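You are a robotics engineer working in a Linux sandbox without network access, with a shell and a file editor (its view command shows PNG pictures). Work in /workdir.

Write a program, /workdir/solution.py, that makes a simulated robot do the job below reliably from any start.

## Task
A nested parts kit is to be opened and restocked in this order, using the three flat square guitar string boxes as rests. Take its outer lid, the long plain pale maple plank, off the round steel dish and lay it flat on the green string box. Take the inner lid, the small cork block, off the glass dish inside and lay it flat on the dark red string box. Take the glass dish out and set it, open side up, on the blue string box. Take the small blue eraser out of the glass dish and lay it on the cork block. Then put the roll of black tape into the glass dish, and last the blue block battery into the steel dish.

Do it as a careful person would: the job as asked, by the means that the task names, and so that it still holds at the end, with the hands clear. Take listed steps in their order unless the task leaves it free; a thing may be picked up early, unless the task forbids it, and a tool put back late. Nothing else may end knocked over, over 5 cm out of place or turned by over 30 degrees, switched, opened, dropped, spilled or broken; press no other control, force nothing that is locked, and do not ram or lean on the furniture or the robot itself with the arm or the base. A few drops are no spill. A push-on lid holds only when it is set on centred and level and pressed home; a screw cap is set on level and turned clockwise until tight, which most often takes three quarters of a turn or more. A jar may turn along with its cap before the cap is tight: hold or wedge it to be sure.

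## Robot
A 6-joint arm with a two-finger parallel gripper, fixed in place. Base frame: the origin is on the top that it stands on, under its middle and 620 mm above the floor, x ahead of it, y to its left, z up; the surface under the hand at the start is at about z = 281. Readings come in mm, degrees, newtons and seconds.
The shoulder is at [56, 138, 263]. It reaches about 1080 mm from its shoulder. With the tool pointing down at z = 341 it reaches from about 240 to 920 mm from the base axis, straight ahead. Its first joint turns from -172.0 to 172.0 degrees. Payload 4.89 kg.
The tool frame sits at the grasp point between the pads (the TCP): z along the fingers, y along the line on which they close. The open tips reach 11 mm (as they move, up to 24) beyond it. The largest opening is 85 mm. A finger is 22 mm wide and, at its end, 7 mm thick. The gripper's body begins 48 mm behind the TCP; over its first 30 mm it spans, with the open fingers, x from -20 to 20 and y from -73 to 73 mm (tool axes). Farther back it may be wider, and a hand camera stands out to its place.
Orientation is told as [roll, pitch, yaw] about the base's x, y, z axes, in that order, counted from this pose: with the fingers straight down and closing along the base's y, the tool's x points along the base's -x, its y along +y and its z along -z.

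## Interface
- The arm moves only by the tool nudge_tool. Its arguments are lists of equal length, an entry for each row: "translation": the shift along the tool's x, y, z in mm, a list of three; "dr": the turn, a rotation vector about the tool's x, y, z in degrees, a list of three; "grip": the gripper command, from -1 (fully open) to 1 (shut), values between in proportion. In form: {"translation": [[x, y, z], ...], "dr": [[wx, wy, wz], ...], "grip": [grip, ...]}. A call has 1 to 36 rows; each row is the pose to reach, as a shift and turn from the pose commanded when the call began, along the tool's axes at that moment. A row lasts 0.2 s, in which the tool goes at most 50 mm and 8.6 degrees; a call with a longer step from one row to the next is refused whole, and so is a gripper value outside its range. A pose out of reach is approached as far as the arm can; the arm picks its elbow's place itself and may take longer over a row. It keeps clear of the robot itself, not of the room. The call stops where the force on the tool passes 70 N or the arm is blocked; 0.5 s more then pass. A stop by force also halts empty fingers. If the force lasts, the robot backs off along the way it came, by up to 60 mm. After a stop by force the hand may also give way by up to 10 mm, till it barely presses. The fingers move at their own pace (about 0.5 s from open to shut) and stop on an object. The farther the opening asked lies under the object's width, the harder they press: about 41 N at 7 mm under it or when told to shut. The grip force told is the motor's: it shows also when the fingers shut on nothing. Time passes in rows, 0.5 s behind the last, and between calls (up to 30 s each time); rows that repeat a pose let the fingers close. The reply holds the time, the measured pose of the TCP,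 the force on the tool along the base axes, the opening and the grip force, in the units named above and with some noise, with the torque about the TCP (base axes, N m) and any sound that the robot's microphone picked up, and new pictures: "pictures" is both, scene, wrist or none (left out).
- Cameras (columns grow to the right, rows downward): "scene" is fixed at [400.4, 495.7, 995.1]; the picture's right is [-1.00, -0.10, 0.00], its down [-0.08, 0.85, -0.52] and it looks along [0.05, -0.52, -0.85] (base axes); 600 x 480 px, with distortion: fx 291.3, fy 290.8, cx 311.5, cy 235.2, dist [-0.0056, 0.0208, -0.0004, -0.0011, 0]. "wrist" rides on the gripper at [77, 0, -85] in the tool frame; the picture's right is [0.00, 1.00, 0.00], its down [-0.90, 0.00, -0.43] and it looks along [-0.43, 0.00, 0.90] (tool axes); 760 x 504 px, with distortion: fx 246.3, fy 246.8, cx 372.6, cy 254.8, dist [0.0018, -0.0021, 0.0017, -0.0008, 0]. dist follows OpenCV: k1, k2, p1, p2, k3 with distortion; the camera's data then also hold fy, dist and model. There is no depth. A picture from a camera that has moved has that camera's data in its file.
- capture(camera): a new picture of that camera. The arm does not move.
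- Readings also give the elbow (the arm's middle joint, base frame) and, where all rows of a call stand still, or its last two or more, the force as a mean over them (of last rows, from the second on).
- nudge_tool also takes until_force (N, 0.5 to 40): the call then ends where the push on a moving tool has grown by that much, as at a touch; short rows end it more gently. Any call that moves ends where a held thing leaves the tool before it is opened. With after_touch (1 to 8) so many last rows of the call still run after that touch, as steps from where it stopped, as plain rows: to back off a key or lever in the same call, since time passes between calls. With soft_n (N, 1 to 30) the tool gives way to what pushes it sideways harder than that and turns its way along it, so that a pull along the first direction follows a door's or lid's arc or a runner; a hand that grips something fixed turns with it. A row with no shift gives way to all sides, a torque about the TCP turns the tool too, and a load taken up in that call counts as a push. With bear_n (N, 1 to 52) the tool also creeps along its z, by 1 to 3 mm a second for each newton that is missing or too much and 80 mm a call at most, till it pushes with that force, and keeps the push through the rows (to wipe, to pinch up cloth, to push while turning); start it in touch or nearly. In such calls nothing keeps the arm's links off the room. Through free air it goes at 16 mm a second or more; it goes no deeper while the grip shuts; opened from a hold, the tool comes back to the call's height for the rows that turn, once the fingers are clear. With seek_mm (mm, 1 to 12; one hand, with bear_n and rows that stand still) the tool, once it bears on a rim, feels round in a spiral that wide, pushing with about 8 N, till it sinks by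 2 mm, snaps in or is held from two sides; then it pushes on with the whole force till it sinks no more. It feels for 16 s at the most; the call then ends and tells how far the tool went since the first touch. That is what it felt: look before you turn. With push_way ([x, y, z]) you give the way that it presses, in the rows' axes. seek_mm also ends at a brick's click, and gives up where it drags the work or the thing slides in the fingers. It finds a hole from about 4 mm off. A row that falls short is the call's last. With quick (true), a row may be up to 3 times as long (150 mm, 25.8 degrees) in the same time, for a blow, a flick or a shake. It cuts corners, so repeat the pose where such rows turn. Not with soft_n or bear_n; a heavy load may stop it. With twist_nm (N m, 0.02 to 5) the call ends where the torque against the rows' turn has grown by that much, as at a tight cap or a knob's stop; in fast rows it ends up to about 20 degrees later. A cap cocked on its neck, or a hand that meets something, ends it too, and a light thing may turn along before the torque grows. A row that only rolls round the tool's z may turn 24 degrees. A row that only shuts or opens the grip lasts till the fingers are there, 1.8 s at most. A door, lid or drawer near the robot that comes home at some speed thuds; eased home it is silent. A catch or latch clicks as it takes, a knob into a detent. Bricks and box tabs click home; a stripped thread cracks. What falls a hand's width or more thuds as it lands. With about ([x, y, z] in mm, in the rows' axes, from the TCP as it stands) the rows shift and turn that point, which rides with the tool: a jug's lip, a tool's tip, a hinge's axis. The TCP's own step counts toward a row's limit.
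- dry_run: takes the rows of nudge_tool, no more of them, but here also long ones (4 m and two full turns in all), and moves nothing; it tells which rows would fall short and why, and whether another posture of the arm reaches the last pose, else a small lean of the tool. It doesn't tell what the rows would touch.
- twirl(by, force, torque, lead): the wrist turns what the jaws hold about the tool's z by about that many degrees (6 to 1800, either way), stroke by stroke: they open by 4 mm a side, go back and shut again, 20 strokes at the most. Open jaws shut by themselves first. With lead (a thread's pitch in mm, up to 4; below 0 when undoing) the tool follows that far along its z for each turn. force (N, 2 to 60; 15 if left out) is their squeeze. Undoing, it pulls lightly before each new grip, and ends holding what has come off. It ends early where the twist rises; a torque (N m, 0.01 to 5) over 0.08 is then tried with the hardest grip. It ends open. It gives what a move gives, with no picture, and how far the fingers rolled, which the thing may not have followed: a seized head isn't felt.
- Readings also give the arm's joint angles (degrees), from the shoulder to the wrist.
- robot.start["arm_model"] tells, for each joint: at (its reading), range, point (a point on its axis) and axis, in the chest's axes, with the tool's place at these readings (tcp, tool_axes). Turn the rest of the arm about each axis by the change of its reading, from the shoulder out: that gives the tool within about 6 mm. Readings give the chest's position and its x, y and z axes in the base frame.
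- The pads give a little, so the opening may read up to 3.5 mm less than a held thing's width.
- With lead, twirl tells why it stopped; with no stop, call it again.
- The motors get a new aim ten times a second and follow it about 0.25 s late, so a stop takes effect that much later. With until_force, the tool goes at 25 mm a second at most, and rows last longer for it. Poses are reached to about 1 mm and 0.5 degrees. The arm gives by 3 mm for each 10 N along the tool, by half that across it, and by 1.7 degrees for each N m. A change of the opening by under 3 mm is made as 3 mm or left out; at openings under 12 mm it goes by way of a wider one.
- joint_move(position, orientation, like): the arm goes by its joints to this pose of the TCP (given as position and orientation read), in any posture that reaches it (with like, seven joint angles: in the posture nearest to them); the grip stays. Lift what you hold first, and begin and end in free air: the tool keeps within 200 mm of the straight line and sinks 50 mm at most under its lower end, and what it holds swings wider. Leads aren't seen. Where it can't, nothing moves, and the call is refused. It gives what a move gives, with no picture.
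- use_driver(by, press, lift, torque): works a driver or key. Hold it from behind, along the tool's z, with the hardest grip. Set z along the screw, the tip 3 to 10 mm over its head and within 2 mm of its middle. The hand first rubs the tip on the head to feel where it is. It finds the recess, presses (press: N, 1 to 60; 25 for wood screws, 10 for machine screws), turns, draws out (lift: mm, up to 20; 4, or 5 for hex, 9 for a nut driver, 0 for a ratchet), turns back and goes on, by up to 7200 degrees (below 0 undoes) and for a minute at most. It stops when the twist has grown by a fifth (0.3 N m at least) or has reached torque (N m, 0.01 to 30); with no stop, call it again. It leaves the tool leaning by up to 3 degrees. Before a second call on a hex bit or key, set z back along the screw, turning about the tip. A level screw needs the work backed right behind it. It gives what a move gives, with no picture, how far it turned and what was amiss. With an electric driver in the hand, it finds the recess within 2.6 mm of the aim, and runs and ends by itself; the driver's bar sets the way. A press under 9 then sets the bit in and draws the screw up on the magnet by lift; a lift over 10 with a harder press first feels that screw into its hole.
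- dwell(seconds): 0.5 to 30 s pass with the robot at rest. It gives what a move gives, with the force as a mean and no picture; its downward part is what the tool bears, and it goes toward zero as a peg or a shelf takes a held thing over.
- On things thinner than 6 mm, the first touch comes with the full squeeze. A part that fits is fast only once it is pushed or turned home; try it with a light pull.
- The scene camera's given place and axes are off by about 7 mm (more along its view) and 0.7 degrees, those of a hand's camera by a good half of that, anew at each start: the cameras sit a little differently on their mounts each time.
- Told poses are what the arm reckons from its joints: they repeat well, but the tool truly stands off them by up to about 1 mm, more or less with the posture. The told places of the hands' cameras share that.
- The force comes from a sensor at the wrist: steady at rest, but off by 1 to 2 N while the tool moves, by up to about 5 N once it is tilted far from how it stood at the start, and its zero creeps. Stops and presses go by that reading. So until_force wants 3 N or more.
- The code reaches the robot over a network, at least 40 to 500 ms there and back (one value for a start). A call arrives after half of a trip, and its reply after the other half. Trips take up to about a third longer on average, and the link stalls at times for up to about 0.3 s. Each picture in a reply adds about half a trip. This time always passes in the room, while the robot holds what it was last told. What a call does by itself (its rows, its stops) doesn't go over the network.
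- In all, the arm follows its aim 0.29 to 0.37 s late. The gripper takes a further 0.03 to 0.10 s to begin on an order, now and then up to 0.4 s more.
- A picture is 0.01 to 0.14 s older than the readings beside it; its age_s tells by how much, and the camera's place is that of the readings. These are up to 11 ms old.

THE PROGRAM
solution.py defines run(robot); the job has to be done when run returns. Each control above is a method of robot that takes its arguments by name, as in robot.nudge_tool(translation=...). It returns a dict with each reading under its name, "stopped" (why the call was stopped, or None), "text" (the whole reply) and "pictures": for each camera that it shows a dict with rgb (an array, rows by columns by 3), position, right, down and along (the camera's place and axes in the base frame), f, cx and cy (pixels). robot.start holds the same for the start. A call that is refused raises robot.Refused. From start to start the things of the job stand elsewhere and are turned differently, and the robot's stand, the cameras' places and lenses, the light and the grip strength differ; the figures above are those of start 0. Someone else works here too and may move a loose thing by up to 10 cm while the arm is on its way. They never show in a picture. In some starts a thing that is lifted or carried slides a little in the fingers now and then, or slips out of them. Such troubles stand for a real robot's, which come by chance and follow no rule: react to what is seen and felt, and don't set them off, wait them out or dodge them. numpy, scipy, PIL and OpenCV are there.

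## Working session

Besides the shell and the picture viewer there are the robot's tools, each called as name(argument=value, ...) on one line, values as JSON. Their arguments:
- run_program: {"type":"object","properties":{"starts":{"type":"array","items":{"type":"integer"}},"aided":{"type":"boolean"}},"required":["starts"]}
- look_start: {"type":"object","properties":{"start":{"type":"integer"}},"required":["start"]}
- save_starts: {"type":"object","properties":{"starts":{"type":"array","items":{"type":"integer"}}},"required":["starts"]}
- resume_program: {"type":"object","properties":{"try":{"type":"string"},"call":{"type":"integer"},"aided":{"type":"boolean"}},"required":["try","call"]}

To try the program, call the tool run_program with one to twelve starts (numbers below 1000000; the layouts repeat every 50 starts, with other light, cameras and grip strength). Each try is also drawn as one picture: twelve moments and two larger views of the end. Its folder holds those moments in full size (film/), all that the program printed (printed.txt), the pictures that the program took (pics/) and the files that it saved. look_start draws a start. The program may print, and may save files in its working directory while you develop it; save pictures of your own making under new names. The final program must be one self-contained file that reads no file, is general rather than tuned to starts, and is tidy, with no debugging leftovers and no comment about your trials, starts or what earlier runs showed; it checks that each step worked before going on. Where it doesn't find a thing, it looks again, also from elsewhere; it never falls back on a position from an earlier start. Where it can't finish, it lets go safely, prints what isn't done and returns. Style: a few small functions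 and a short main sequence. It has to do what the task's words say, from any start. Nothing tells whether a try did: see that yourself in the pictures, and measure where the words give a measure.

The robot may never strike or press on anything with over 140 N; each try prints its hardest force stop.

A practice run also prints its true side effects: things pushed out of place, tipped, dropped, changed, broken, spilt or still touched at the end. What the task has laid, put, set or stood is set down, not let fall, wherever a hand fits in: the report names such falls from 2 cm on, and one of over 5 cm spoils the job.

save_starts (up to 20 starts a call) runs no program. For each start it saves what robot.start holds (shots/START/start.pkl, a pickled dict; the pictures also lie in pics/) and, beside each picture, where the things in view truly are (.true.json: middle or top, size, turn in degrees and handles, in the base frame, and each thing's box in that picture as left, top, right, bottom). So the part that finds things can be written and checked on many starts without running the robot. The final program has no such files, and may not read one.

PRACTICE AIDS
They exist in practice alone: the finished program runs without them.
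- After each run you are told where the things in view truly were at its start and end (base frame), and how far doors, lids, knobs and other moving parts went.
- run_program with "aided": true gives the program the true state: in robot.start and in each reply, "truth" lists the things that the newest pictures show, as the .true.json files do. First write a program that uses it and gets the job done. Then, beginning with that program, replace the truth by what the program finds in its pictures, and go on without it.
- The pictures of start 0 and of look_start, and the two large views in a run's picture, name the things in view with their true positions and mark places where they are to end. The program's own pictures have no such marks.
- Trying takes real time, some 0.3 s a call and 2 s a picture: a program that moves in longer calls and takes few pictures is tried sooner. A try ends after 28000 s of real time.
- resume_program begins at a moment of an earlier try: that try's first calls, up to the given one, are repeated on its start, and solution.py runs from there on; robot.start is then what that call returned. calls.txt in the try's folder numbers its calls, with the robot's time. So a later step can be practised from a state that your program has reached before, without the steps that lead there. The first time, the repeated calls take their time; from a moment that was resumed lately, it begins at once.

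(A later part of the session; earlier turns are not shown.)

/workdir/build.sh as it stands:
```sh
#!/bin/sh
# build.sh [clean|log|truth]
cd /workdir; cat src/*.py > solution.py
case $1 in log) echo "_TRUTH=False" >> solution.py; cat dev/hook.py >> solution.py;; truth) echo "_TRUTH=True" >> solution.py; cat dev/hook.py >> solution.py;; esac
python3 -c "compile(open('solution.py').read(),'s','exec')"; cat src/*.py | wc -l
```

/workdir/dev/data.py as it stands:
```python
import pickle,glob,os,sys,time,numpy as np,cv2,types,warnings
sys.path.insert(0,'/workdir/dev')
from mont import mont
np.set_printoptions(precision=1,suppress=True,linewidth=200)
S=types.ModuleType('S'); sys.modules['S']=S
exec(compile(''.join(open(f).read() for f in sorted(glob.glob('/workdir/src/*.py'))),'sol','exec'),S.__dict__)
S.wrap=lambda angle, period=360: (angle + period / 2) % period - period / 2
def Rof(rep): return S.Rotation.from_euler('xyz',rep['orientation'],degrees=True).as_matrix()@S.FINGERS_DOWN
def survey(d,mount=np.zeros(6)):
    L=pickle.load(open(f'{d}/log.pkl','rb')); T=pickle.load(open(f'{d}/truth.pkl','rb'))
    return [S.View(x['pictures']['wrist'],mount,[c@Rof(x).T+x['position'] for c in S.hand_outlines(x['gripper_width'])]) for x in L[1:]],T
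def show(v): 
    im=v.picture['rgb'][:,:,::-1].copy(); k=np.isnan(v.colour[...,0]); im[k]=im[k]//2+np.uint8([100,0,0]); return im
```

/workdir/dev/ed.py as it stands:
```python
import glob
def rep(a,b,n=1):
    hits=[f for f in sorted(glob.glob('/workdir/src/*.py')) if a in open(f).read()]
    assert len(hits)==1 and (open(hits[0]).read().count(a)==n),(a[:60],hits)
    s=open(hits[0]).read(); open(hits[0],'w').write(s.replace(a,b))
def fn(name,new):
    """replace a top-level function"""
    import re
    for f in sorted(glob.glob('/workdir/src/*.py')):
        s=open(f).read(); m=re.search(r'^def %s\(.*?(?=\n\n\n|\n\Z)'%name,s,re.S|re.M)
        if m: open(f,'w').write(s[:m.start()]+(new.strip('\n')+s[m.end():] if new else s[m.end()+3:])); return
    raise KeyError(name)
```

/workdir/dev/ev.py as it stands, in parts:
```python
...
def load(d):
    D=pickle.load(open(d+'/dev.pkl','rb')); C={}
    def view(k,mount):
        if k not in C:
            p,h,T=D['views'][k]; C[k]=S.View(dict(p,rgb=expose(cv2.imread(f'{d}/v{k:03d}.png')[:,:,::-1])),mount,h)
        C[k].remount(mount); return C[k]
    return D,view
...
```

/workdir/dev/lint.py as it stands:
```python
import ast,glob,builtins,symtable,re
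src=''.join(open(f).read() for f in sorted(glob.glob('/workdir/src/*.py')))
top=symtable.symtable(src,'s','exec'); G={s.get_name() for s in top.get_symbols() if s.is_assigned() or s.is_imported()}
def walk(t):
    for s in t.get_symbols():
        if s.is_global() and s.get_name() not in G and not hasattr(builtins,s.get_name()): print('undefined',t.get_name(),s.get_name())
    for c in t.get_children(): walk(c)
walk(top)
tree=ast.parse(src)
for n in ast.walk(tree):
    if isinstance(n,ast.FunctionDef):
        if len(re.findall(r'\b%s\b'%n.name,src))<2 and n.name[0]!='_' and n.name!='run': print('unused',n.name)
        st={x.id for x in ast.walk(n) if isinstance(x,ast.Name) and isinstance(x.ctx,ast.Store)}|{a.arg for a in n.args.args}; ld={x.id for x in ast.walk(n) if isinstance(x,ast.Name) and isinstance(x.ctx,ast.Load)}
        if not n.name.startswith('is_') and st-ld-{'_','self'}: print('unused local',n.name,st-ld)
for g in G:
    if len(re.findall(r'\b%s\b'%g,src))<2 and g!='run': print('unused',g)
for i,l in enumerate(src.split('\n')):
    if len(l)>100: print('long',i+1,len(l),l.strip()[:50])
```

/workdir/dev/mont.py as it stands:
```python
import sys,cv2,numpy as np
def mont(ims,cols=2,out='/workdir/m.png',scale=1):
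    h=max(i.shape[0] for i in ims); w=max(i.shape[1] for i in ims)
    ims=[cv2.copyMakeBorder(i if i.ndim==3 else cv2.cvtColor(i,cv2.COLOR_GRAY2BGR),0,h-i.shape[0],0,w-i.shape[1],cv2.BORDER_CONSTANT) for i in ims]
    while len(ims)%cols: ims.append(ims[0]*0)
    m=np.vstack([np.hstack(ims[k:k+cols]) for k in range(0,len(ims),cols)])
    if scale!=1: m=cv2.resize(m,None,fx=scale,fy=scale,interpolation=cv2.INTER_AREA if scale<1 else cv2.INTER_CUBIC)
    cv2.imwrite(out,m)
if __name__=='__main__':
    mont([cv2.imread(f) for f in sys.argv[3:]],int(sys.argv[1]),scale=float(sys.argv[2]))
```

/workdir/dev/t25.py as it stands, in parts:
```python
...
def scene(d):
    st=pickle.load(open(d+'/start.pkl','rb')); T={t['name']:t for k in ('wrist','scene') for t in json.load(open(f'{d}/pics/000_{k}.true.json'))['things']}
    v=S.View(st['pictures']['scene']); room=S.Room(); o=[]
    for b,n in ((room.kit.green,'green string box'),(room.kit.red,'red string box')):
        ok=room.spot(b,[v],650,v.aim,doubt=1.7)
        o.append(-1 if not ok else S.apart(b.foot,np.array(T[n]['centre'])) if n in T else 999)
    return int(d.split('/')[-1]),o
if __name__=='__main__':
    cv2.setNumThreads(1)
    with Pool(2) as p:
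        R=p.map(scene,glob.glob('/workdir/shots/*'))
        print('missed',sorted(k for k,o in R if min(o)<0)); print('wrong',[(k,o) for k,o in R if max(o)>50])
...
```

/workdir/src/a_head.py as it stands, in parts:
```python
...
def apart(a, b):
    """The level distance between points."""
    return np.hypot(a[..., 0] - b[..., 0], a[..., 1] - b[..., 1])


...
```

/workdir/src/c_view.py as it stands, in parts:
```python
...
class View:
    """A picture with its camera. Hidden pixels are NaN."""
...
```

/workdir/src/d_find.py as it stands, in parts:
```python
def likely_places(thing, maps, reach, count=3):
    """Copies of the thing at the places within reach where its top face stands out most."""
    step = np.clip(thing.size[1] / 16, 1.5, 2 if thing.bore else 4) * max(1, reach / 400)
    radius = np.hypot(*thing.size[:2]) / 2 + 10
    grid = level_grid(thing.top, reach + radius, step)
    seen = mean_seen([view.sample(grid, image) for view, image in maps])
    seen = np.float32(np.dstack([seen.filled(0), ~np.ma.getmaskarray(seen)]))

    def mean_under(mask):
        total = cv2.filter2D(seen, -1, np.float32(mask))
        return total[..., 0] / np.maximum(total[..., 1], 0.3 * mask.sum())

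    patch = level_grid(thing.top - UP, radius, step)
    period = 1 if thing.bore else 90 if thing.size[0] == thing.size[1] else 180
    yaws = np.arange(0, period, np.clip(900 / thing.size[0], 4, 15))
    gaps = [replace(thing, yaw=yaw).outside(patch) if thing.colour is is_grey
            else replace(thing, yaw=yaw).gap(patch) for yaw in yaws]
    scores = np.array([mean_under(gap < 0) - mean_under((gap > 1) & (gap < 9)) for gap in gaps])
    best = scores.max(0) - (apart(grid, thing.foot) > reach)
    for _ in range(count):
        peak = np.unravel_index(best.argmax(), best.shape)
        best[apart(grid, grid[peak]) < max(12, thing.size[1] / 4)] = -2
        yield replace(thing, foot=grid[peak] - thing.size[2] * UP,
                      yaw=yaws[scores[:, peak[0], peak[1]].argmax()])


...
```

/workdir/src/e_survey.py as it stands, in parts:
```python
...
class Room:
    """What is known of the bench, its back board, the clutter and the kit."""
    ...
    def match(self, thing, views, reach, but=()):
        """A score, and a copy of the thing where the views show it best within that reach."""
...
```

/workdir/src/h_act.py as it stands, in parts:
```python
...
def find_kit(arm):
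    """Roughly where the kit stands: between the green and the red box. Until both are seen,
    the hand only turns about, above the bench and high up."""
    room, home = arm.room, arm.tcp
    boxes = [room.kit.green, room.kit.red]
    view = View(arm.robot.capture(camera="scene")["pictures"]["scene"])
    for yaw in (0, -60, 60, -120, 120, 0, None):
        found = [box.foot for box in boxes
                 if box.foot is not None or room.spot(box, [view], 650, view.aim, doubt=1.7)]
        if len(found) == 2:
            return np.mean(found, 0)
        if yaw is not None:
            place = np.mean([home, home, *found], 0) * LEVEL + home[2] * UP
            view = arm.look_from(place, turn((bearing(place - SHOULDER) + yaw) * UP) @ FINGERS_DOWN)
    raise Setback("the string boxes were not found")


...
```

```bash
cd /workdir/dev && cat > t26.py <<'E'
from data import *
import json
from multiprocessing import Pool
def scene(d):
    st=pickle.load(open(d+'/start.pkl','rb')); T={t['name']:t for k in ('wrist','scene') for t in json.load(open(f'{d}/pics/000_{k}.true.json'))['things']}
    v=S.View(st['pictures']['scene']); room=S.Room(); o=[]
    for b,n in ((room.kit.green,'green string box'),(room.kit.red,'red string box')):
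        c=np.array(T[n]['centre']) if n in T else np.zeros(3)
        row=[int(d.split('/')[-1]),n[0]=='r',S.apart(v.aim,c)]
        for reach in (650,850):
            sc,f=room.match(S.replace(b,foot=v.aim),[v],reach); row+=[sc,S.apart(f.foot,c)]
        o.append(row)
    return o
if __name__=='__main__':
    cv2.setNumThreads(1)
    with Pool(2) as p: R=np.array(sum(p.map(scene,glob.glob('/workdir/shots/*')),[]))
    print(np.sort(R[:,2])[-12:])
    for r in R[np.argsort(R[:,0])]:
        if min(r[3],r[5])<0.374 or max(r[4],r[6])>60: print('%d %s aim %.0f | %.2f %.0f | %.2f %.0f'%(r[0],'gr'[int(r[1])],*r[2:]))
E
OMP_NUM_THREADS=1 python3 t26.py
```

```text
[559.7 566.4 566.6 581.5 582.  633.8 638.6 647.7 647.8 669.3 696.  701.1]
2 r aim 245 | 0.36 15 | 0.36 16
6 r aim 156 | 0.86 24 | 0.36 20
13 g aim 165 | 0.72 12 | 0.32 13
14 r aim 402 | 0.43 11 | 0.30 85
14 g aim 312 | 0.78 19 | 0.32 16
15 r aim 475 | 0.42 9 | 0.20 39
22 r aim 362 | 0.45 4 | 0.14 35
23 r aim 303 | 0.28 28 | 0.28 27
31 r aim 411 | 0.43 7 | 0.24 77
34 r aim 413 | 0.33 21 | 0.33 15
40 r aim 395 | 0.21 35 | 0.36 9
42 r aim 696 | 0.16 356 | 0.89 5
42 g aim 303 | 0.63 5 | 0.31 8
43 g aim 349 | 0.64 17 | 0.31 15
45 r aim 385 | 0.51 4 | 0.30 24
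46 g aim 669 | 0.18 829 | 0.66 13
59 r aim 448 | 0.32 5 | 0.32 5
64 r aim 368 | 0.62 4 | 0.37 33
65 g aim 153 | 0.67 9 | 0.28 12
71 r aim 498 | 0.24 21 | 0.15 54
82 g aim 121 | 0.72 24 | 0.22 23
83 r aim 262 | 0.47 7 | 0.27 76
84 r aim 317 | 0.34 5 | 0.81 19
90 r aim 465 | 0.35 34 | 0.35 33
94 r aim 229 | 0.39 8 | 0.11 30
97 r aim 451 | 0.73 10 | 0.21 17
97 g aim 336 | 0.81 13 | 0.19 721
100 r aim 146 | 0.32 6 | 0.32 6
105 r aim 152 | 0.37 8 | 0.37 8
107 r aim 53 | 0.67 4 | 0.33 16
109 g aim 394 | 0.70 9 | 0.31 19
109 r aim 352 | 0.39 14 | 0.17 436
115 r aim 141 | 0.40 8 | 0.26 10
124 r aim 271 | 0.53 12 | 0.16 1045
134 r aim 390 | 0.28 18 | 0.47 8
139 g aim 330 | 0.71 4 | 0.32 13
150 g aim 145 | 0.67 15 | 0.36 12
152 r aim 380 | 0.53 14 | 0.22 30
152 g aim 365 | 0.84 17 | 0.18 710
158 g aim 84 | 0.80 8 | 0.30 77
179 r aim 701 | 0.20 73 | 0.75 31
181 r aim 207 | 0.49 24 | 0.27 25
184 r aim 582 | 0.26 29 | 0.45 4
209 r aim 310 | 0.37 8 | 0.37 8
210 g aim 283 | 0.68 30 | 0.29 23
212 r aim 294 | 0.56 5 | 0.19 13
214 r aim 175 | 0.29 85 | 0.45 9
223 r aim 293 | 0.86 21 | 0.36 39
```

```bash
cd /workdir/dev && python3 - <<'E'
from ed import *
rep('''    step = np.clip(thing.size[1] / 16, 1.5, 2 if thing.bore else 4) * max(1, reach / 400)
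''','''    step = min(np.clip(thing.size[1] / 16, 1.5, 2 if thing.bore else 4) * max(1, reach / 400), 5)
''')
rep('[view], 650, view.aim','[view], 900, view.aim')
E
sed -i 's/(650,850)/(900,900)/' t26.py; OMP_NUM_THREADS=1 python3 t26.py
```

```text
[559.7 566.4 566.6 581.5 582.  633.8 638.6 647.7 647.8 669.3 696.  701.1]
2 r aim 245 | 0.36 16 | 0.36 16
31 r aim 411 | 0.27 76 | 0.27 76
34 r aim 413 | 0.33 16 | 0.33 16
40 r aim 395 | 0.21 35 | 0.21 35
59 r aim 448 | 0.32 5 | 0.32 5
71 r aim 498 | 0.15 53 | 0.15 53
90 r aim 465 | 0.35 28 | 0.35 28
100 r aim 146 | 0.32 6 | 0.32 6
105 r aim 152 | 0.37 8 | 0.37 8
106 r aim 373 | 0.18 10 | 0.18 10
116 r aim 407 | 0.37 27 | 0.37 27
134 r aim 390 | 0.28 24 | 0.28 24
179 r aim 701 | 0.24 1276 | 0.24 1276
184 r aim 582 | 0.26 29 | 0.26 29
206 r aim 454 | 0.30 67 | 0.30 67
209 r aim 310 | 0.25 1113 | 0.25 1113
214 r aim 175 | 0.25 37 | 0.25 37
```

```bash
cd /workdir && python3 dev/lint.py; ./build.sh clean && diff /tmp/solution_v1.py solution.py; md5sum solution.py; ls runs | sed 's/.*start//' | sort -nu | tr '\n' ' '
```

```text
undefined top self
1353
336c336
<     step = np.clip(thing.size[1] / 16, 1.5, 2 if thing.bore else 4) * max(1, reach / 400)
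---
>     step = min(np.clip(thing.size[1] / 16, 1.5, 2 if thing.bore else 4) * max(1, reach / 400), 5)
1073c1073
<                  if box.foot is not None or room.spot(box, [view], 650, view.aim, doubt=1.7)]
---
>                  if box.foot is not None or room.spot(box, [view], 900, view.aim, doubt=1.7)]
169c16cfb21dba7d782a915bbd1b09ea  solution.py
0 1 2 3 4 5 6 7 8 9 10 11 12 13 14 15 16 17 18 19 20 21 22 23 24 25 26 27 28 29 30 31 32 33 34 35 36 37 38 39 40 41 42 43 44 45 46 47 48 49 50 51 52 53 54 55 56 57 58 59 60 61 62 63 64 65 66 67 68 69 70 71 72 73 74 76 77 78 79 80 81 82 83 84 85 86 87 88 89 100 101 103 105 106 107 110 115 123 127 128 138 150 179 184 211 219 224 
```

run_program(starts=[90,91,92,93,94,95,96,97,98,99,206,209], aided=false)

```text
start 90: the program ran to its end; ended at 528 s after 231 calls; force stops 0; side effects: none; picture: runs/045_start90/film.png
truly, at the start (base frame, mm): maple blank middle [680.0, 200.0, 342.0], turned 180.0 degrees; green string box middle [745.0, -16.0, 286.0], turned 52.0 degrees; red string box middle [730.0, 404.0, 286.0], turned 175.0 degrees; glass dish middle [680.0, 200.0, 307.0], turned 180.0 degrees; blue string box middle [450.0, 314.0, 286.0], turned 162.0 degrees; black insulating tape middle [931.0, -42.0, 290.0], turned 75.0 degrees; block battery middle [764.0, 99.0, 305.0], turned 23.0 degrees; steel parts dish middle [680.0, 200.0, 302.0], turned 180.0 degrees; kitchen scale tare button middle [305.0, 86.0, 300.0], slid to -0.0 (shut 0.0, open 2.0)
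truly, at the end (base frame, mm): maple blank middle [746.0, -15.0, 301.0], turned 147.0 degrees; green string box middle [745.0, -16.0, 285.0], turned 52.0 degrees; cork sanding block middle [731.0, 403.0, 296.0], turned -165.0 degrees; red string box middle [730.0, 404.0, 286.0], turned 175.0 degrees; glass dish middle [451.0, 311.0, 302.0], turned -135.0 degrees; blue string box middle [450.0, 314.0, 286.0], turned 162.0 degrees; blue fret eraser middle [731.0, 404.0, 304.0], turned -135.0 degrees; black insulating tape middle [451.0, 316.0, 303.0], turned 165.0 degrees; block battery middle [679.0, 198.0, 319.0], turned 28.0 degrees; steel parts dish middle [680.0, 200.0, 302.0], turned 180.0 degrees; kitchen scale tare button middle [305.0, 86.0, 300.0], slid to -0.0 (shut 0.0, open 2.0); kitchen scale middle [360.0, 0.0, 290.0], turned 180.0 degrees
truly, parts that move: kitchen scale tare button slides from 0 (shut) to 2 (open) mm: -0 at the start, -0 to -0 on the way, -0 at the end; red pliers handle turns from 0 (shut) to 32 (open) degrees: -0 at the start, -0 to -0 on the way, -0 at the end; white jig wire turns from -8 (shut) to 22 (open) degrees: 12 at the start, 12 to 12 on the way, 12 at the end

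start 91: the program ran to its end; ended at 506 s after 231 calls; force stops 0; side effects: none; picture: runs/045_start91/film.png
truly, at the start (base frame, mm): maple blank middle [680.0, 200.0, 342.0], turned 180.0 degrees; green string box middle [904.0, -21.0, 286.0], turned -106.0 degrees; red string box middle [623.0, 383.0, 286.0], turned 27.0 degrees; glass dish middle [680.0, 200.0, 307.0], turned 180.0 degrees; blue string box middle [404.0, 350.0, 286.0], turned -18.0 degrees; black insulating tape middle [951.0, 167.0, 290.0], turned -145.0 degrees; block battery middle [1048.0, -30.0, 305.0], turned -160.0 degrees; steel parts dish middle [680.0, 200.0, 302.0], turned 180.0 degrees; lab beaker middle [515.0, -70.0, 329.0], turned 180.0 degrees; kitchen scale middle [360.0, 0.0, 290.0], turned 180.0 degrees; kitchen scale tare button middle [305.0, 86.0, 300.0], slid to -0.0 (shut 0.0, open 2.0)
truly, at the end (base frame, mm): maple blank middle [903.0, -19.0, 301.0], turned -159.0 degrees; green string box middle [904.0, -21.0, 285.0], turned -106.0 degrees; cork sanding block middle [624.0, 383.0, 296.0], turned -165.0 degrees; red string box middle [623.0, 383.0, 286.0], turned 27.0 degrees; glass dish middle [404.0, 350.0, 302.0], turned 179.0 degrees; blue string box middle [404.0, 350.0, 286.0], turned -18.0 degrees; blue fret eraser middle [624.0, 383.0, 304.0], turned -165.0 degrees; black insulating tape middle [406.0, 346.0, 303.0], turned -130.0 degrees; block battery middle [679.0, 200.0, 319.0], turned 169.0 degrees; steel parts dish middle [680.0, 200.0, 302.0], turned 180.0 degrees
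truly, parts that move: kitchen scale tare button slides from 0 (shut) to 2 (open) mm: -0 at the start, -0 to -0 on the way, -0 at the end; white jig wire turns from -8 (shut) to 22 (open) degrees: 12 at the start, 12 to 12 on the way, 12 at the end; red pliers handle turns from 0 (shut) to 32 (open) degrees: -0 at the start, -0 to -0 on the way, -0 at the end

start 92: the program ran to its end; ended at 502 s after 232 calls; force stops 0; side effects: none; picture: runs/045_start92/film.png
truly, at the start (base frame, mm): maple blank middle [680.0, 150.0, 342.0], turned 180.0 degrees; green string box middle [852.0, -127.0, 286.0], turned -31.0 degrees; red string box middle [750.0, 297.0, 286.0], turned 100.0 degrees; glass dish middle [680.0, 150.0, 307.0], turned 180.0 degrees; blue string box middle [458.0, 179.0, 286.0], turned 80.0 degrees; block battery middle [981.0, 128.0, 305.0], turned 85.0 degrees; steel parts dish middle [680.0, 150.0, 302.0], turned 180.0 degrees
truly, at the end (base frame, mm): maple blank middle [844.0, -87.0, 301.0], turned -177.0 degrees; green string box middle [845.0, -97.0, 285.0], turned -30.0 degrees; cork sanding block middle [750.0, 297.0, 296.0], turned 180.0 degrees; red string box middle [750.0, 297.0, 286.0], turned 100.0 degrees; glass dish middle [459.0, 180.0, 302.0], turned -180.0 degrees; blue string box middle [458.0, 179.0, 286.0], turned 80.0 degrees; blue fret eraser middle [749.0, 297.0, 304.0], turned 180.0 degrees; black insulating tape middle [459.0, 176.0, 303.0], turned -143.0 degrees; block battery middle [677.0, 149.0, 319.0], turned 92.0 degrees; steel parts dish middle [680.0, 150.0, 302.0], turned 180.0 degrees; kitchen scale tare button middle [305.0, 36.0, 300.0], slid to -0.0 (shut 0.0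, open 2.0); kitchen scale middle [360.0, -50.0, 290.0], turned 180.0 degrees; lab beaker middle [515.0, -120.0, 329.0], turned 180.0 degrees
truly, parts that move: kitchen scale tare button slides from 0 (shut) to 2 (open) mm: -0 at the start, -0 to -0 on the way, -0 at the end; white jig wire turns from -8 (shut) to 22 (open) degrees: 12 at the start, 12 to 12 on the way, 12 at the end; red pliers handle turns from 0 (shut) to 32 (open) degrees: -0 at the start, -0 to -0 on the way, -0 at the end

start 93: the program ran to its end; ended at 480 s after 229 calls; force stops 0; side effects: none; picture: runs/045_start93/film.png
truly, at the start (base frame, mm): maple blank middle [680.0, 150.0, 342.0], turned 180.0 degrees; green string box middle [727.0, -34.0, 286.0], turned 101.0 degrees; red string box middle [653.0, 306.0, 286.0], turned -19.0 degrees; glass dish middle [680.0, 150.0, 307.0], turned 180.0 degrees; blue string box middle [444.0, 257.0, 286.0], turned 145.0 degrees; black insulating tape middle [863.0, -105.0, 290.0], turned -174.0 degrees; block battery middle [975.0, 92.0, 305.0], turned 53.0 degrees; steel parts dish middle [680.0, 150.0, 302.0], turned 180.0 degrees; kitchen scale tare button middle [305.0, 36.0, 300.0], slid to -0.0 (shut 0.0, open 2.0); kitchen scale middle [360.0, -50.0, 290.0], turned 180.0 degrees
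truly, at the end (base frame, mm): maple blank middle [727.0, -33.0, 301.0], turned -177.0 degrees; green string box middle [727.0, -34.0, 285.0], turned 101.0 degrees; cork sanding block middle [655.0, 306.0, 296.0], turned -165.0 degrees; red string box middle [653.0, 306.0, 286.0], turned -19.0 degrees; glass dish middle [445.0, 256.0, 302.0], turned 149.0 degrees; blue string box middle [444.0, 257.0, 286.0], turned 145.0 degrees; blue fret eraser middle [655.0, 306.0, 304.0], turned -166.0 degrees; black insulating tape middle [446.0, 261.0, 303.0], turned -165.0 degrees; block battery middle [679.0, 150.0, 319.0], turned 82.0 degrees; steel parts dish middle [680.0, 150.0, 302.0], turned 180.0 degrees; kitchen scale tare button middle [305.0, 36.0, 300.0], slid to -0.0 (shut 0.0, open 2.0)
truly, parts that move: kitchen scale tare button slides from 0 (shut) to 2 (open) mm: -0 at the start, -0 to -0 on the way, -0 at the end; red pliers handle turns from 0 (shut) to 32 (open) degrees: -0 at the start, -0 to -0 on the way, -0 at the end; white jig wire turns from -8 (shut) to 22 (open) degrees: 12 at the start, 12 to 12 on the way, 12 at the end

start 94: the program ran to its end; ended at 489 s after 232 calls; force stops 0; side effects: none; picture: runs/045_start94/film.png
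truly, at the start (base frame, mm): maple blank middle [680.0, 200.0, 342.0], turned 180.0 degrees; green string box middle [682.0, -61.0, 286.0], turned -174.0 degrees; red string box middle [707.0, 390.0, 286.0], turned 109.0 degrees; glass dish middle [680.0, 200.0, 307.0], turned 180.0 degrees; blue string box middle [447.0, 262.0, 286.0], turned 170.0 degrees; black insulating tape middle [965.0, 21.0, 290.0], turned 98.0 degrees; block battery middle [1107.0, -8.0, 305.0], turned -145.0 degrees; steel parts dish middle [680.0, 200.0, 302.0], turned 180.0 degrees; lab beaker middle [515.0, -70.0, 329.0], turned 180.0 degrees; kitchen scale middle [360.0, 0.0, 290.0], turned 180.0 degrees; kitchen scale tare button middle [305.0, 86.0, 300.0], slid to -0.0 (shut 0.0, open 2.0)
truly, at the end (base frame, mm): maple blank middle [683.0, -38.0, 301.0], turned 160.0 degrees; green string box middle [682.0, -61.0, 285.0], turned -173.0 degrees; cork sanding block middle [708.0, 390.0, 296.0], turned -164.0 degrees; red string box middle [707.0, 390.0, 286.0], turned 109.0 degrees; glass dish middle [450.0, 261.0, 302.0], turned -151.0 degrees; blue string box middle [447.0, 262.0, 286.0], turned 170.0 degrees; blue fret eraser middle [707.0, 389.0, 304.0], turned -151.0 degrees; black insulating tape middle [448.0, 265.0, 303.0], turned 136.0 degrees; block battery middle [679.0, 201.0, 319.0], turned -145.0 degrees; steel parts dish middle [680.0, 200.0, 302.0], turned -180.0 degrees; kitchen scale tare button middle [305.0, 86.0, 300.0], slid to -0.0 (shut 0.0, open 2.0); kitchen scale middle [360.0, 0.0, 290.0], turned 180.0 degrees; lab beaker middle [515.0, -70.0, 329.0], turned 180.0 degrees
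truly, parts that move: kitchen scale tare button slides from 0 (shut) to 2 (open) mm: -0 at the start, -0 to -0 on the way, -0 at the end; red pliers handle turns from 0 (shut) to 32 (open) degrees: -0 at the start, -0 to -0 on the way, -0 at the end; white jig wire turns from -8 (shut) to 22 (open) degrees: 12 at the start, 12 to 12 on the way, 12 at the end

start 95: the program ran to its end; ended at 512 s after 230 calls; force stops 0; side effects: none; picture: runs/045_start95/film.png
truly, at the start (base frame, mm): maple blank middle [680.0, 150.0, 342.0], turned 180.0 degrees; green string box middle [840.0, -124.0, 286.0], turned -151.0 degrees; red string box middle [735.0, 313.0, 286.0], turned -108.0 degrees; glass dish middle [680.0, 150.0, 307.0], turned 180.0 degrees; blue string box middle [513.0, 276.0, 286.0], turned -138.0 degrees; black insulating tape middle [960.0, -23.0, 290.0], turned -36.0 degrees; block battery middle [868.0, 24.0, 305.0], turned -42.0 degrees; steel parts dish middle [680.0, 150.0, 302.0], turned 180.0 degrees; kitchen scale tare button middle [305.0, 36.0, 300.0], slid to -0.0 (shut 0.0, open 2.0); kitchen scale middle [360.0, -50.0, 290.0], turned 180.0 degrees; lab beaker middle [515.0, -120.0, 329.0], turned 180.0 degrees
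truly, at the end (base frame, mm): maple blank middle [832.0, -100.0, 301.0], turned 168.0 degrees; cork sanding block middle [736.0, 313.0, 296.0], turned -180.0 degrees; red string box middle [735.0, 313.0, 286.0], turned -108.0 degrees; glass dish middle [514.0, 275.0, 302.0], turned -179.0 degrees; blue string box middle [513.0, 276.0, 286.0], turned -138.0 degrees; blue fret eraser middle [736.0, 313.0, 304.0], turned 180.0 degrees; black insulating tape middle [515.0, 270.0, 303.0], turned -6.0 degrees; block battery middle [681.0, 148.0, 319.0], turned -2.0 degrees; steel parts dish middle [680.0, 150.0, 302.0], turned 180.0 degrees; kitchen scale tare button middle [305.0, 36.0, 300.0], slid to -0.0 (shut 0.0, open 2.0); kitchen scale middle [360.0, -50.0, 290.0], turned 180.0 degrees
truly, parts that move: kitchen scale tare button slides from 0 (shut) to 2 (open) mm: -0 at the start, -0 to -0 on the way, -0 at the end; white jig wire turns from -8 (shut) to 22 (open) degrees: 12 at the start, 12 to 12 on the way, 12 at the end; red pliers handle turns from 0 (shut) to 32 (open) degrees: -0 at the start, -0 to -0 on the way, -0 at the end

start 96: the program ran to its end; ended at 462 s after 232 calls; force stops 0; side effects: none; picture: runs/045_start96/film.png
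truly, at the start (base frame, mm): maple blank middle [680.0, 150.0, 342.0], turned 180.0 degrees; green string box middle [859.0, -119.0, 286.0], turned -120.0 degrees; red string box middle [648.0, 328.0, 286.0], turned -142.0 degrees; glass dish middle [680.0, 150.0, 307.0], turned 180.0 degrees; blue string box middle [461.0, 210.0, 286.0], turned 52.0 degrees; black insulating tape middle [765.0, 278.0, 290.0], turned -117.0 degrees; block battery middle [850.0, 43.0, 305.0], turned 159.0 degrees; steel parts dish middle [680.0, 150.0, 302.0], turned 180.0 degrees; kitchen scale tare button middle [305.0, 36.0, 300.0], slid to -0.0 (shut 0.0, open 2.0); kitchen scale middle [360.0, -50.0, 290.0], turned 180.0 degrees; lab beaker middle [515.0, -120.0, 329.0], turned 180.0 degrees
truly, at the end (base frame, mm): maple blank middle [860.0, -82.0, 301.0], turned -171.0 degrees; cork sanding block middle [650.0, 329.0, 296.0], turned -165.0 degrees; red string box middle [648.0, 328.0, 286.0], turned -142.0 degrees; glass dish middle [462.0, 211.0, 302.0], turned -165.0 degrees; blue string box middle [461.0, 210.0, 286.0], turned 52.0 degrees; blue fret eraser middle [649.0, 330.0, 304.0], turned -165.0 degrees; black insulating tape middle [461.0, 209.0, 303.0], turned -134.0 degrees; block battery middle [681.0, 150.0, 319.0], turned -179.0 degrees; steel parts dish middle [680.0, 150.0, 302.0], turned -180.0 degrees; kitchen scale tare button middle [305.0, 36.0, 300.0], slid to -0.0 (shut 0.0, open 2.0); kitchen scale middle [360.0, -50.0, 290.0], turned 180.0 degrees
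truly, parts that move: kitchen scale tare button slides from 0 (shut) to 2 (open) mm: -0 at the start, -0 to -0 on the way, -0 at the end; white jig wire turns from -8 (shut) to 22 (open) degrees: 12 at the start, 12 to 12 on the way, 12 at the end; red pliers handle turns from 0 (shut) to 32 (open) degrees: -0 at the start, -0 to -0 on the way, -0 at the end

start 97: the program ran to its end; ended at 450 s after 212 calls; force stops 0; side effects: none; picture: runs/045_start97/film.png
truly, at the start (base frame, mm): maple blank middle [680.0, 200.0, 342.0], turned 180.0 degrees; green string box middle [767.0, -80.0, 286.0], turned 101.0 degrees; red string box middle [739.0, 388.0, 286.0], turned -132.0 degrees; glass dish middle [680.0, 200.0, 307.0], turned 180.0 degrees; blue string box middle [449.0, 324.0, 286.0], turned 109.0 degrees; black insulating tape middle [809.0, 101.0, 290.0], turned 156.0 degrees; block battery middle [1105.0, 212.0, 305.0], turned -173.0 degrees; steel parts dish middle [680.0, 200.0, 302.0], turned 180.0 degrees; kitchen scale tare button middle [305.0, 86.0, 300.0], slid to -0.0 (shut 0.0, open 2.0); kitchen scale middle [360.0, 0.0, 290.0], turned 180.0 degrees; lab beaker middle [515.0, -70.0, 329.0], turned 180.0 degrees
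truly, at the end (base frame, mm): maple blank middle [763.0, -59.0, 301.0], turned -171.0 degrees; green string box middle [767.0, -80.0, 285.0], turned 101.0 degrees; cork sanding block middle [739.0, 388.0, 296.0], turned -165.0 degrees; red string box middle [739.0, 388.0, 286.0], turned -132.0 degrees; glass dish middle [451.0, 325.0, 302.0], turned -164.0 degrees; blue string box middle [449.0, 324.0, 286.0], turned 109.0 degrees; blue fret eraser middle [739.0, 389.0, 304.0], turned -165.0 degrees; black insulating tape middle [450.0, 320.0, 303.0], turned 155.0 degrees; block battery middle [680.0, 201.0, 319.0], turned -175.0 degrees; steel parts dish middle [680.0, 200.0, 302.0], turned 180.0 degrees; kitchen scale tare button middle [305.0, 86.0, 300.0], slid to -0.0 (shut 0.0, open 2.0); kitchen scale middle [360.0, 0.0, 290.0], turned 180.0 degrees; lab beaker middle [515.0, -70.0, 329.0], turned 180.0 degrees
truly, parts that move: kitchen scale tare button slides from 0 (shut) to 2 (open) mm: -0 at the start, -0 to -0 on the way, -0 at the end; white jig wire turns from -8 (shut) to 22 (open) degrees: 12 at the start, 12 to 12 on the way, 12 at the end; red pliers handle turns from 0 (shut) to 32 (open) degrees: -0 at the start, -0 to -0 on the way, -0 at the end

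start 98: the program ran to its end; ended at 541 s after 229 calls; force stops 0; side effects: none; picture: runs/045_start98/film.png
truly, at the start (base frame, mm): maple blank middle [680.0, 200.0, 342.0], turned 180.0 degrees; green string box middle [806.0, 38.0, 286.0], turned 173.0 degrees; red string box middle [742.0, 377.0, 286.0], turned 139.0 degrees; glass dish middle [680.0, 200.0, 307.0], turned 180.0 degrees; blue string box middle [429.0, 244.0, 286.0], turned 29.0 degrees; black insulating tape middle [1042.0, 1.0, 290.0], turned -178.0 degrees; block battery middle [970.0, 9.0, 305.0], turned -86.0 degrees; steel parts dish middle [680.0, 200.0, 302.0], turned 180.0 degrees; kitchen scale tare button middle [305.0, 86.0, 300.0], slid to -0.0 (shut 0.0, open 2.0); kitchen scale middle [360.0, 0.0, 290.0], turned 180.0 degrees
truly, at the end (base frame, mm): maple blank middle [806.0, 38.0, 301.0], turned -120.0 degrees; green string box middle [806.0, 38.0, 285.0], turned 173.0 degrees; cork sanding block middle [743.0, 376.0, 296.0], turned -165.0 degrees; red string box middle [742.0, 377.0, 286.0], turned 139.0 degrees; glass dish middle [430.0, 243.0, 302.0], turned -179.0 degrees; blue string box middle [429.0, 244.0, 286.0], turned 29.0 degrees; blue fret eraser middle [743.0, 376.0, 304.0], turned -179.0 degrees; black insulating tape middle [430.0, 239.0, 303.0], turned -162.0 degrees; block battery middle [682.0, 199.0, 319.0], turned -84.0 degrees; steel parts dish middle [680.0, 200.0, 302.0], turned 180.0 degrees; kitchen scale tare button middle [305.0, 86.0, 300.0], slid to -0.0 (shut 0.0, open 2.0); kitchen scale middle [360.0, 0.0, 290.0], turned 180.0 degrees; lab beaker middle [515.0, -70.0, 329.0], turned 180.0 degrees
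truly, parts that move: kitchen scale tare button slides from 0 (shut) to 2 (open) mm: -0 at the start, -0 to -0 on the way, -0 at the end; white jig wire turns from -8 (shut) to 22 (open) degrees: 12 at the start, 12 to 12 on the way, 12 at the end; red pliers handle turns from 0 (shut) to 32 (open) degrees: -0 at the start, -0 to -0 on the way, -0 at the end

start 99: the program ran to its end; ended at 579 s after 245 calls; force stops 0; side effects: none; picture: runs/045_start99/film.png
truly, at the start (base frame, mm): maple blank middle [250.0, -680.0, 342.0], turned 90.0 degrees; green string box middle [3.0, -716.0, 286.0], turned 128.0 degrees; red string box middle [442.0, -743.0, 286.0], turned -25.0 degrees; glass dish middle [250.0, -680.0, 307.0], turned 90.0 degrees; blue string box middle [358.0, -419.0, 286.0], turned 149.0 degrees; black insulating tape middle [69.0, -978.0, 290.0], turned -90.0 degrees; block battery middle [60.0, -894.0, 305.0], turned -23.0 degrees; steel parts dish middle [250.0, -680.0, 302.0], turned 90.0 degrees; lab beaker middle [-20.0, -515.0, 329.0], turned 90.0 degrees; kitchen scale middle [50.0, -360.0, 290.0], turned 90.0 degrees; kitchen scale tare button middle [136.0, -305.0, 300.0], slid to -0.0 (shut 0.0, open 2.0)
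truly, at the end (base frame, mm): maple blank middle [16.0, -717.0, 301.0], turned 78.0 degrees; green string box middle [3.0, -716.0, 286.0], turned 128.0 degrees; cork sanding block middle [442.0, -743.0, 296.0], turned 105.0 degrees; red string box middle [442.0, -743.0, 286.0], turned -25.0 degrees; glass dish middle [357.0, -421.0, 302.0], turned 164.0 degrees; blue string box middle [358.0, -419.0, 286.0], turned 149.0 degrees; blue fret eraser middle [442.0, -741.0, 304.0], turned 120.0 degrees; black insulating tape middle [361.0, -419.0, 303.0], turned -62.0 degrees; block battery middle [249.0, -679.0, 304.0], turned 2.0 degrees; steel parts dish middle [250.0, -680.0, 302.0], turned 90.0 degrees; kitchen scale tare button middle [136.0, -305.0, 300.0], slid to -0.0 (shut 0.0, open 2.0); kitchen scale middle [50.0, -360.0, 290.0], turned 90.0 degrees
truly, parts that move: kitchen scale tare button slides from 0 (shut) to 2 (open) mm: -0 at the start, -0 to -0 on the way, -0 at the end; red pliers handle turns from 0 (shut) to 32 (open) degrees: -0 at the start, -0 to -0 on the way, -0 at the end; white jig wire turns from -8 (shut) to 22 (open) degrees: 12 at the start, 12 to 12 on the way, 12 at the end
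Setback: the battery slipped out of the fingers.

start 206: the program ran to its end; ended at 611 s after 254 calls; force stops 0; side effects: none; picture: runs/045_start206/film.png
truly, at the start (base frame, mm): maple blank middle [680.0, 200.0, 342.0], turned 180.0 degrees; green string box middle [666.0, -12.0, 286.0], turned 168.0 degrees; red string box middle [729.0, 399.0, 286.0], turned -75.0 degrees; glass dish middle [680.0, 200.0, 307.0], turned 180.0 degrees; blue string box middle [540.0, 259.0, 286.0], turned -177.0 degrees; black insulating tape middle [916.0, -5.0, 290.0], turned 157.0 degrees; block battery middle [1057.0, -2.0, 305.0], turned -70.0 degrees; steel parts dish middle [680.0, 200.0, 302.0], turned 180.0 degrees; kitchen scale tare button middle [305.0, 86.0, 300.0], slid to -0.0 (shut 0.0, open 2.0); kitchen scale middle [360.0, 0.0, 290.0], turned 180.0 degrees; lab beaker middle [515.0, -70.0, 329.0], turned 180.0 degrees
truly, at the end (base frame, mm): maple blank middle [667.0, -12.0, 301.0], turned 150.0 degrees; green string box middle [666.0, -12.0, 285.0], turned 168.0 degrees; cork sanding block middle [730.0, 399.0, 296.0], turned -165.0 degrees; red string box middle [729.0, 399.0, 286.0], turned -75.0 degrees; glass dish middle [539.0, 260.0, 302.0], turned -120.0 degrees; blue string box middle [540.0, 259.0, 286.0], turned -177.0 degrees; blue fret eraser middle [731.0, 400.0, 304.0], turned -149.0 degrees; black insulating tape middle [539.0, 257.0, 303.0], turned -179.0 degrees; block battery middle [678.0, 199.0, 304.0], turned 93.0 degrees; steel parts dish middle [680.0, 200.0, 302.0], turned 180.0 degrees; lab beaker middle [515.0, -70.0, 329.0], turned 180.0 degrees; kitchen scale tare button middle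 [305.0, 86.0, 300.0], slid to -0.0 (shut 0.0, open 2.0); kitchen scale middle [360.0, 0.0, 290.0], turned 180.0 degrees; yellow polishing cloth middle [907.0, 297.0, 283.0], its own corners [[967.0, 387.0, 282.0], [815.0, 357.0, 283.0], [853.0, 209.0, 284.0], [999.0, 237.0, 283.0]], 97% lying open
truly, parts that move: kitchen scale tare button slides from 0 (shut) to 2 (open) mm: -0 at the start, -0 to -0 on the way, -0 at the end; white jig wire turns from -8 (shut) to 22 (open) degrees: 12 at the start, 12 to 12 on the way, 12 at the end; red pliers handle turns from 0 (shut) to 32 (open) degrees: -0 at the start, -0 to -0 on the way, -0 at the end
Setback: the battery slipped out of the fingers.

start 209: the program ran to its end; ended at 468 s after 214 calls; force stops 0; side effects: none; picture: runs/045_start209/film.png
truly, at the start (base frame, mm): maple blank middle [680.0, 200.0, 342.0], turned 180.0 degrees; green string box middle [744.0, -13.0, 286.0], turned -66.0 degrees; red string box middle [679.0, 383.0, 286.0], turned -116.0 degrees; glass dish middle [680.0, 200.0, 307.0], turned 180.0 degrees; blue string box middle [477.0, 290.0, 286.0], turned 24.0 degrees; black insulating tape middle [917.0, 16.0, 290.0], turned -75.0 degrees; block battery middle [931.0, 176.0, 305.0], turned -129.0 degrees; steel parts dish middle [680.0, 200.0, 302.0], turned 180.0 degrees; lab beaker middle [515.0, -70.0, 329.0], turned 180.0 degrees; kitchen scale middle [360.0, 0.0, 290.0], turned 180.0 degrees; kitchen scale tare button middle [305.0, 86.0, 300.0], slid to -0.0 (shut 0.0, open 2.0)
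truly, at the end (base frame, mm): maple blank middle [744.0, -13.0, 301.0], turned 147.0 degrees; cork sanding block middle [681.0, 383.0, 296.0], turned -165.0 degrees; red string box middle [679.0, 383.0, 286.0], turned -116.0 degrees; glass dish middle [478.0, 292.0, 302.0], turned 134.0 degrees; blue string box middle [477.0, 290.0, 286.0], turned 24.0 degrees; blue fret eraser middle [681.0, 382.0, 304.0], turned 179.0 degrees; black insulating tape middle [480.0, 289.0, 303.0], turned -28.0 degrees; block battery middle [681.0, 200.0, 319.0], turned -162.0 degrees; steel parts dish middle [680.0, 200.0, 302.0], turned 180.0 degrees; kitchen scale tare button middle [305.0, 86.0, 300.0], slid to -0.0 (shut 0.0, open 2.0)
truly, parts that move: kitchen scale tare button slides from 0 (shut) to 2 (open) mm: -0 at the start, -0 to -0 on the way, -0 at the end; red pliers handle turns from 0 (shut) to 32 (open) degrees: -0 at the start, -0 to -0 on the way, -0 at the end; white jig wire turns from -8 (shut) to 22 (open) degrees: 12 at the start, 12 to 12 on the way, 12 at the end
```

```bash
cd /workdir && md5sum solution.py && f() { ls runs/045_start$1/pics/*_wrist.png | tail -$2 | head -1; }; python3 dev/mont.py 5 0.4 $(f 99 21) $(f 99 17) $(f 99 15) $(f 99 13) $(f 99 11) $(f 206 21) $(f 206 17) $(f 206 15) $(f 206 13) $(f 206 11) $(f 95 10) $(f 96 10) $(f 209 10) $(f 209 4) $(f 209 1)
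```

```text
169c16cfb21dba7d782a915bbd1b09ea  solution.py
```

View /workdir/m.png

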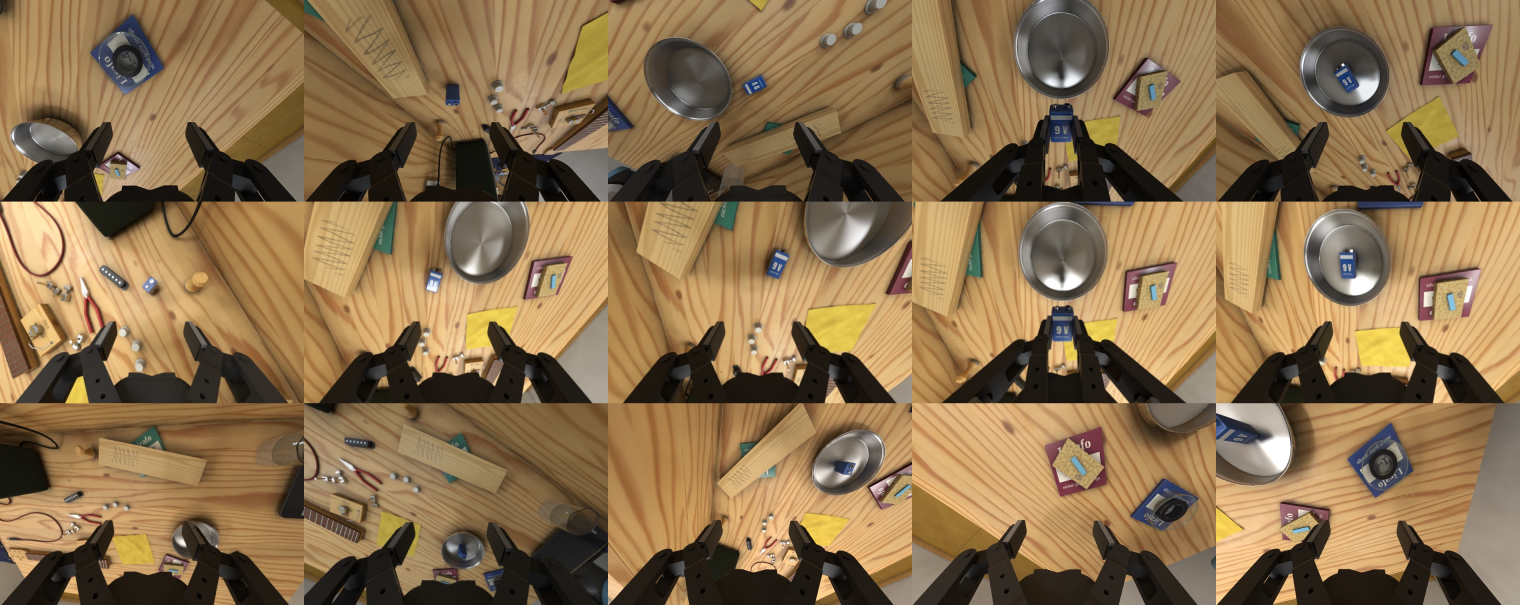

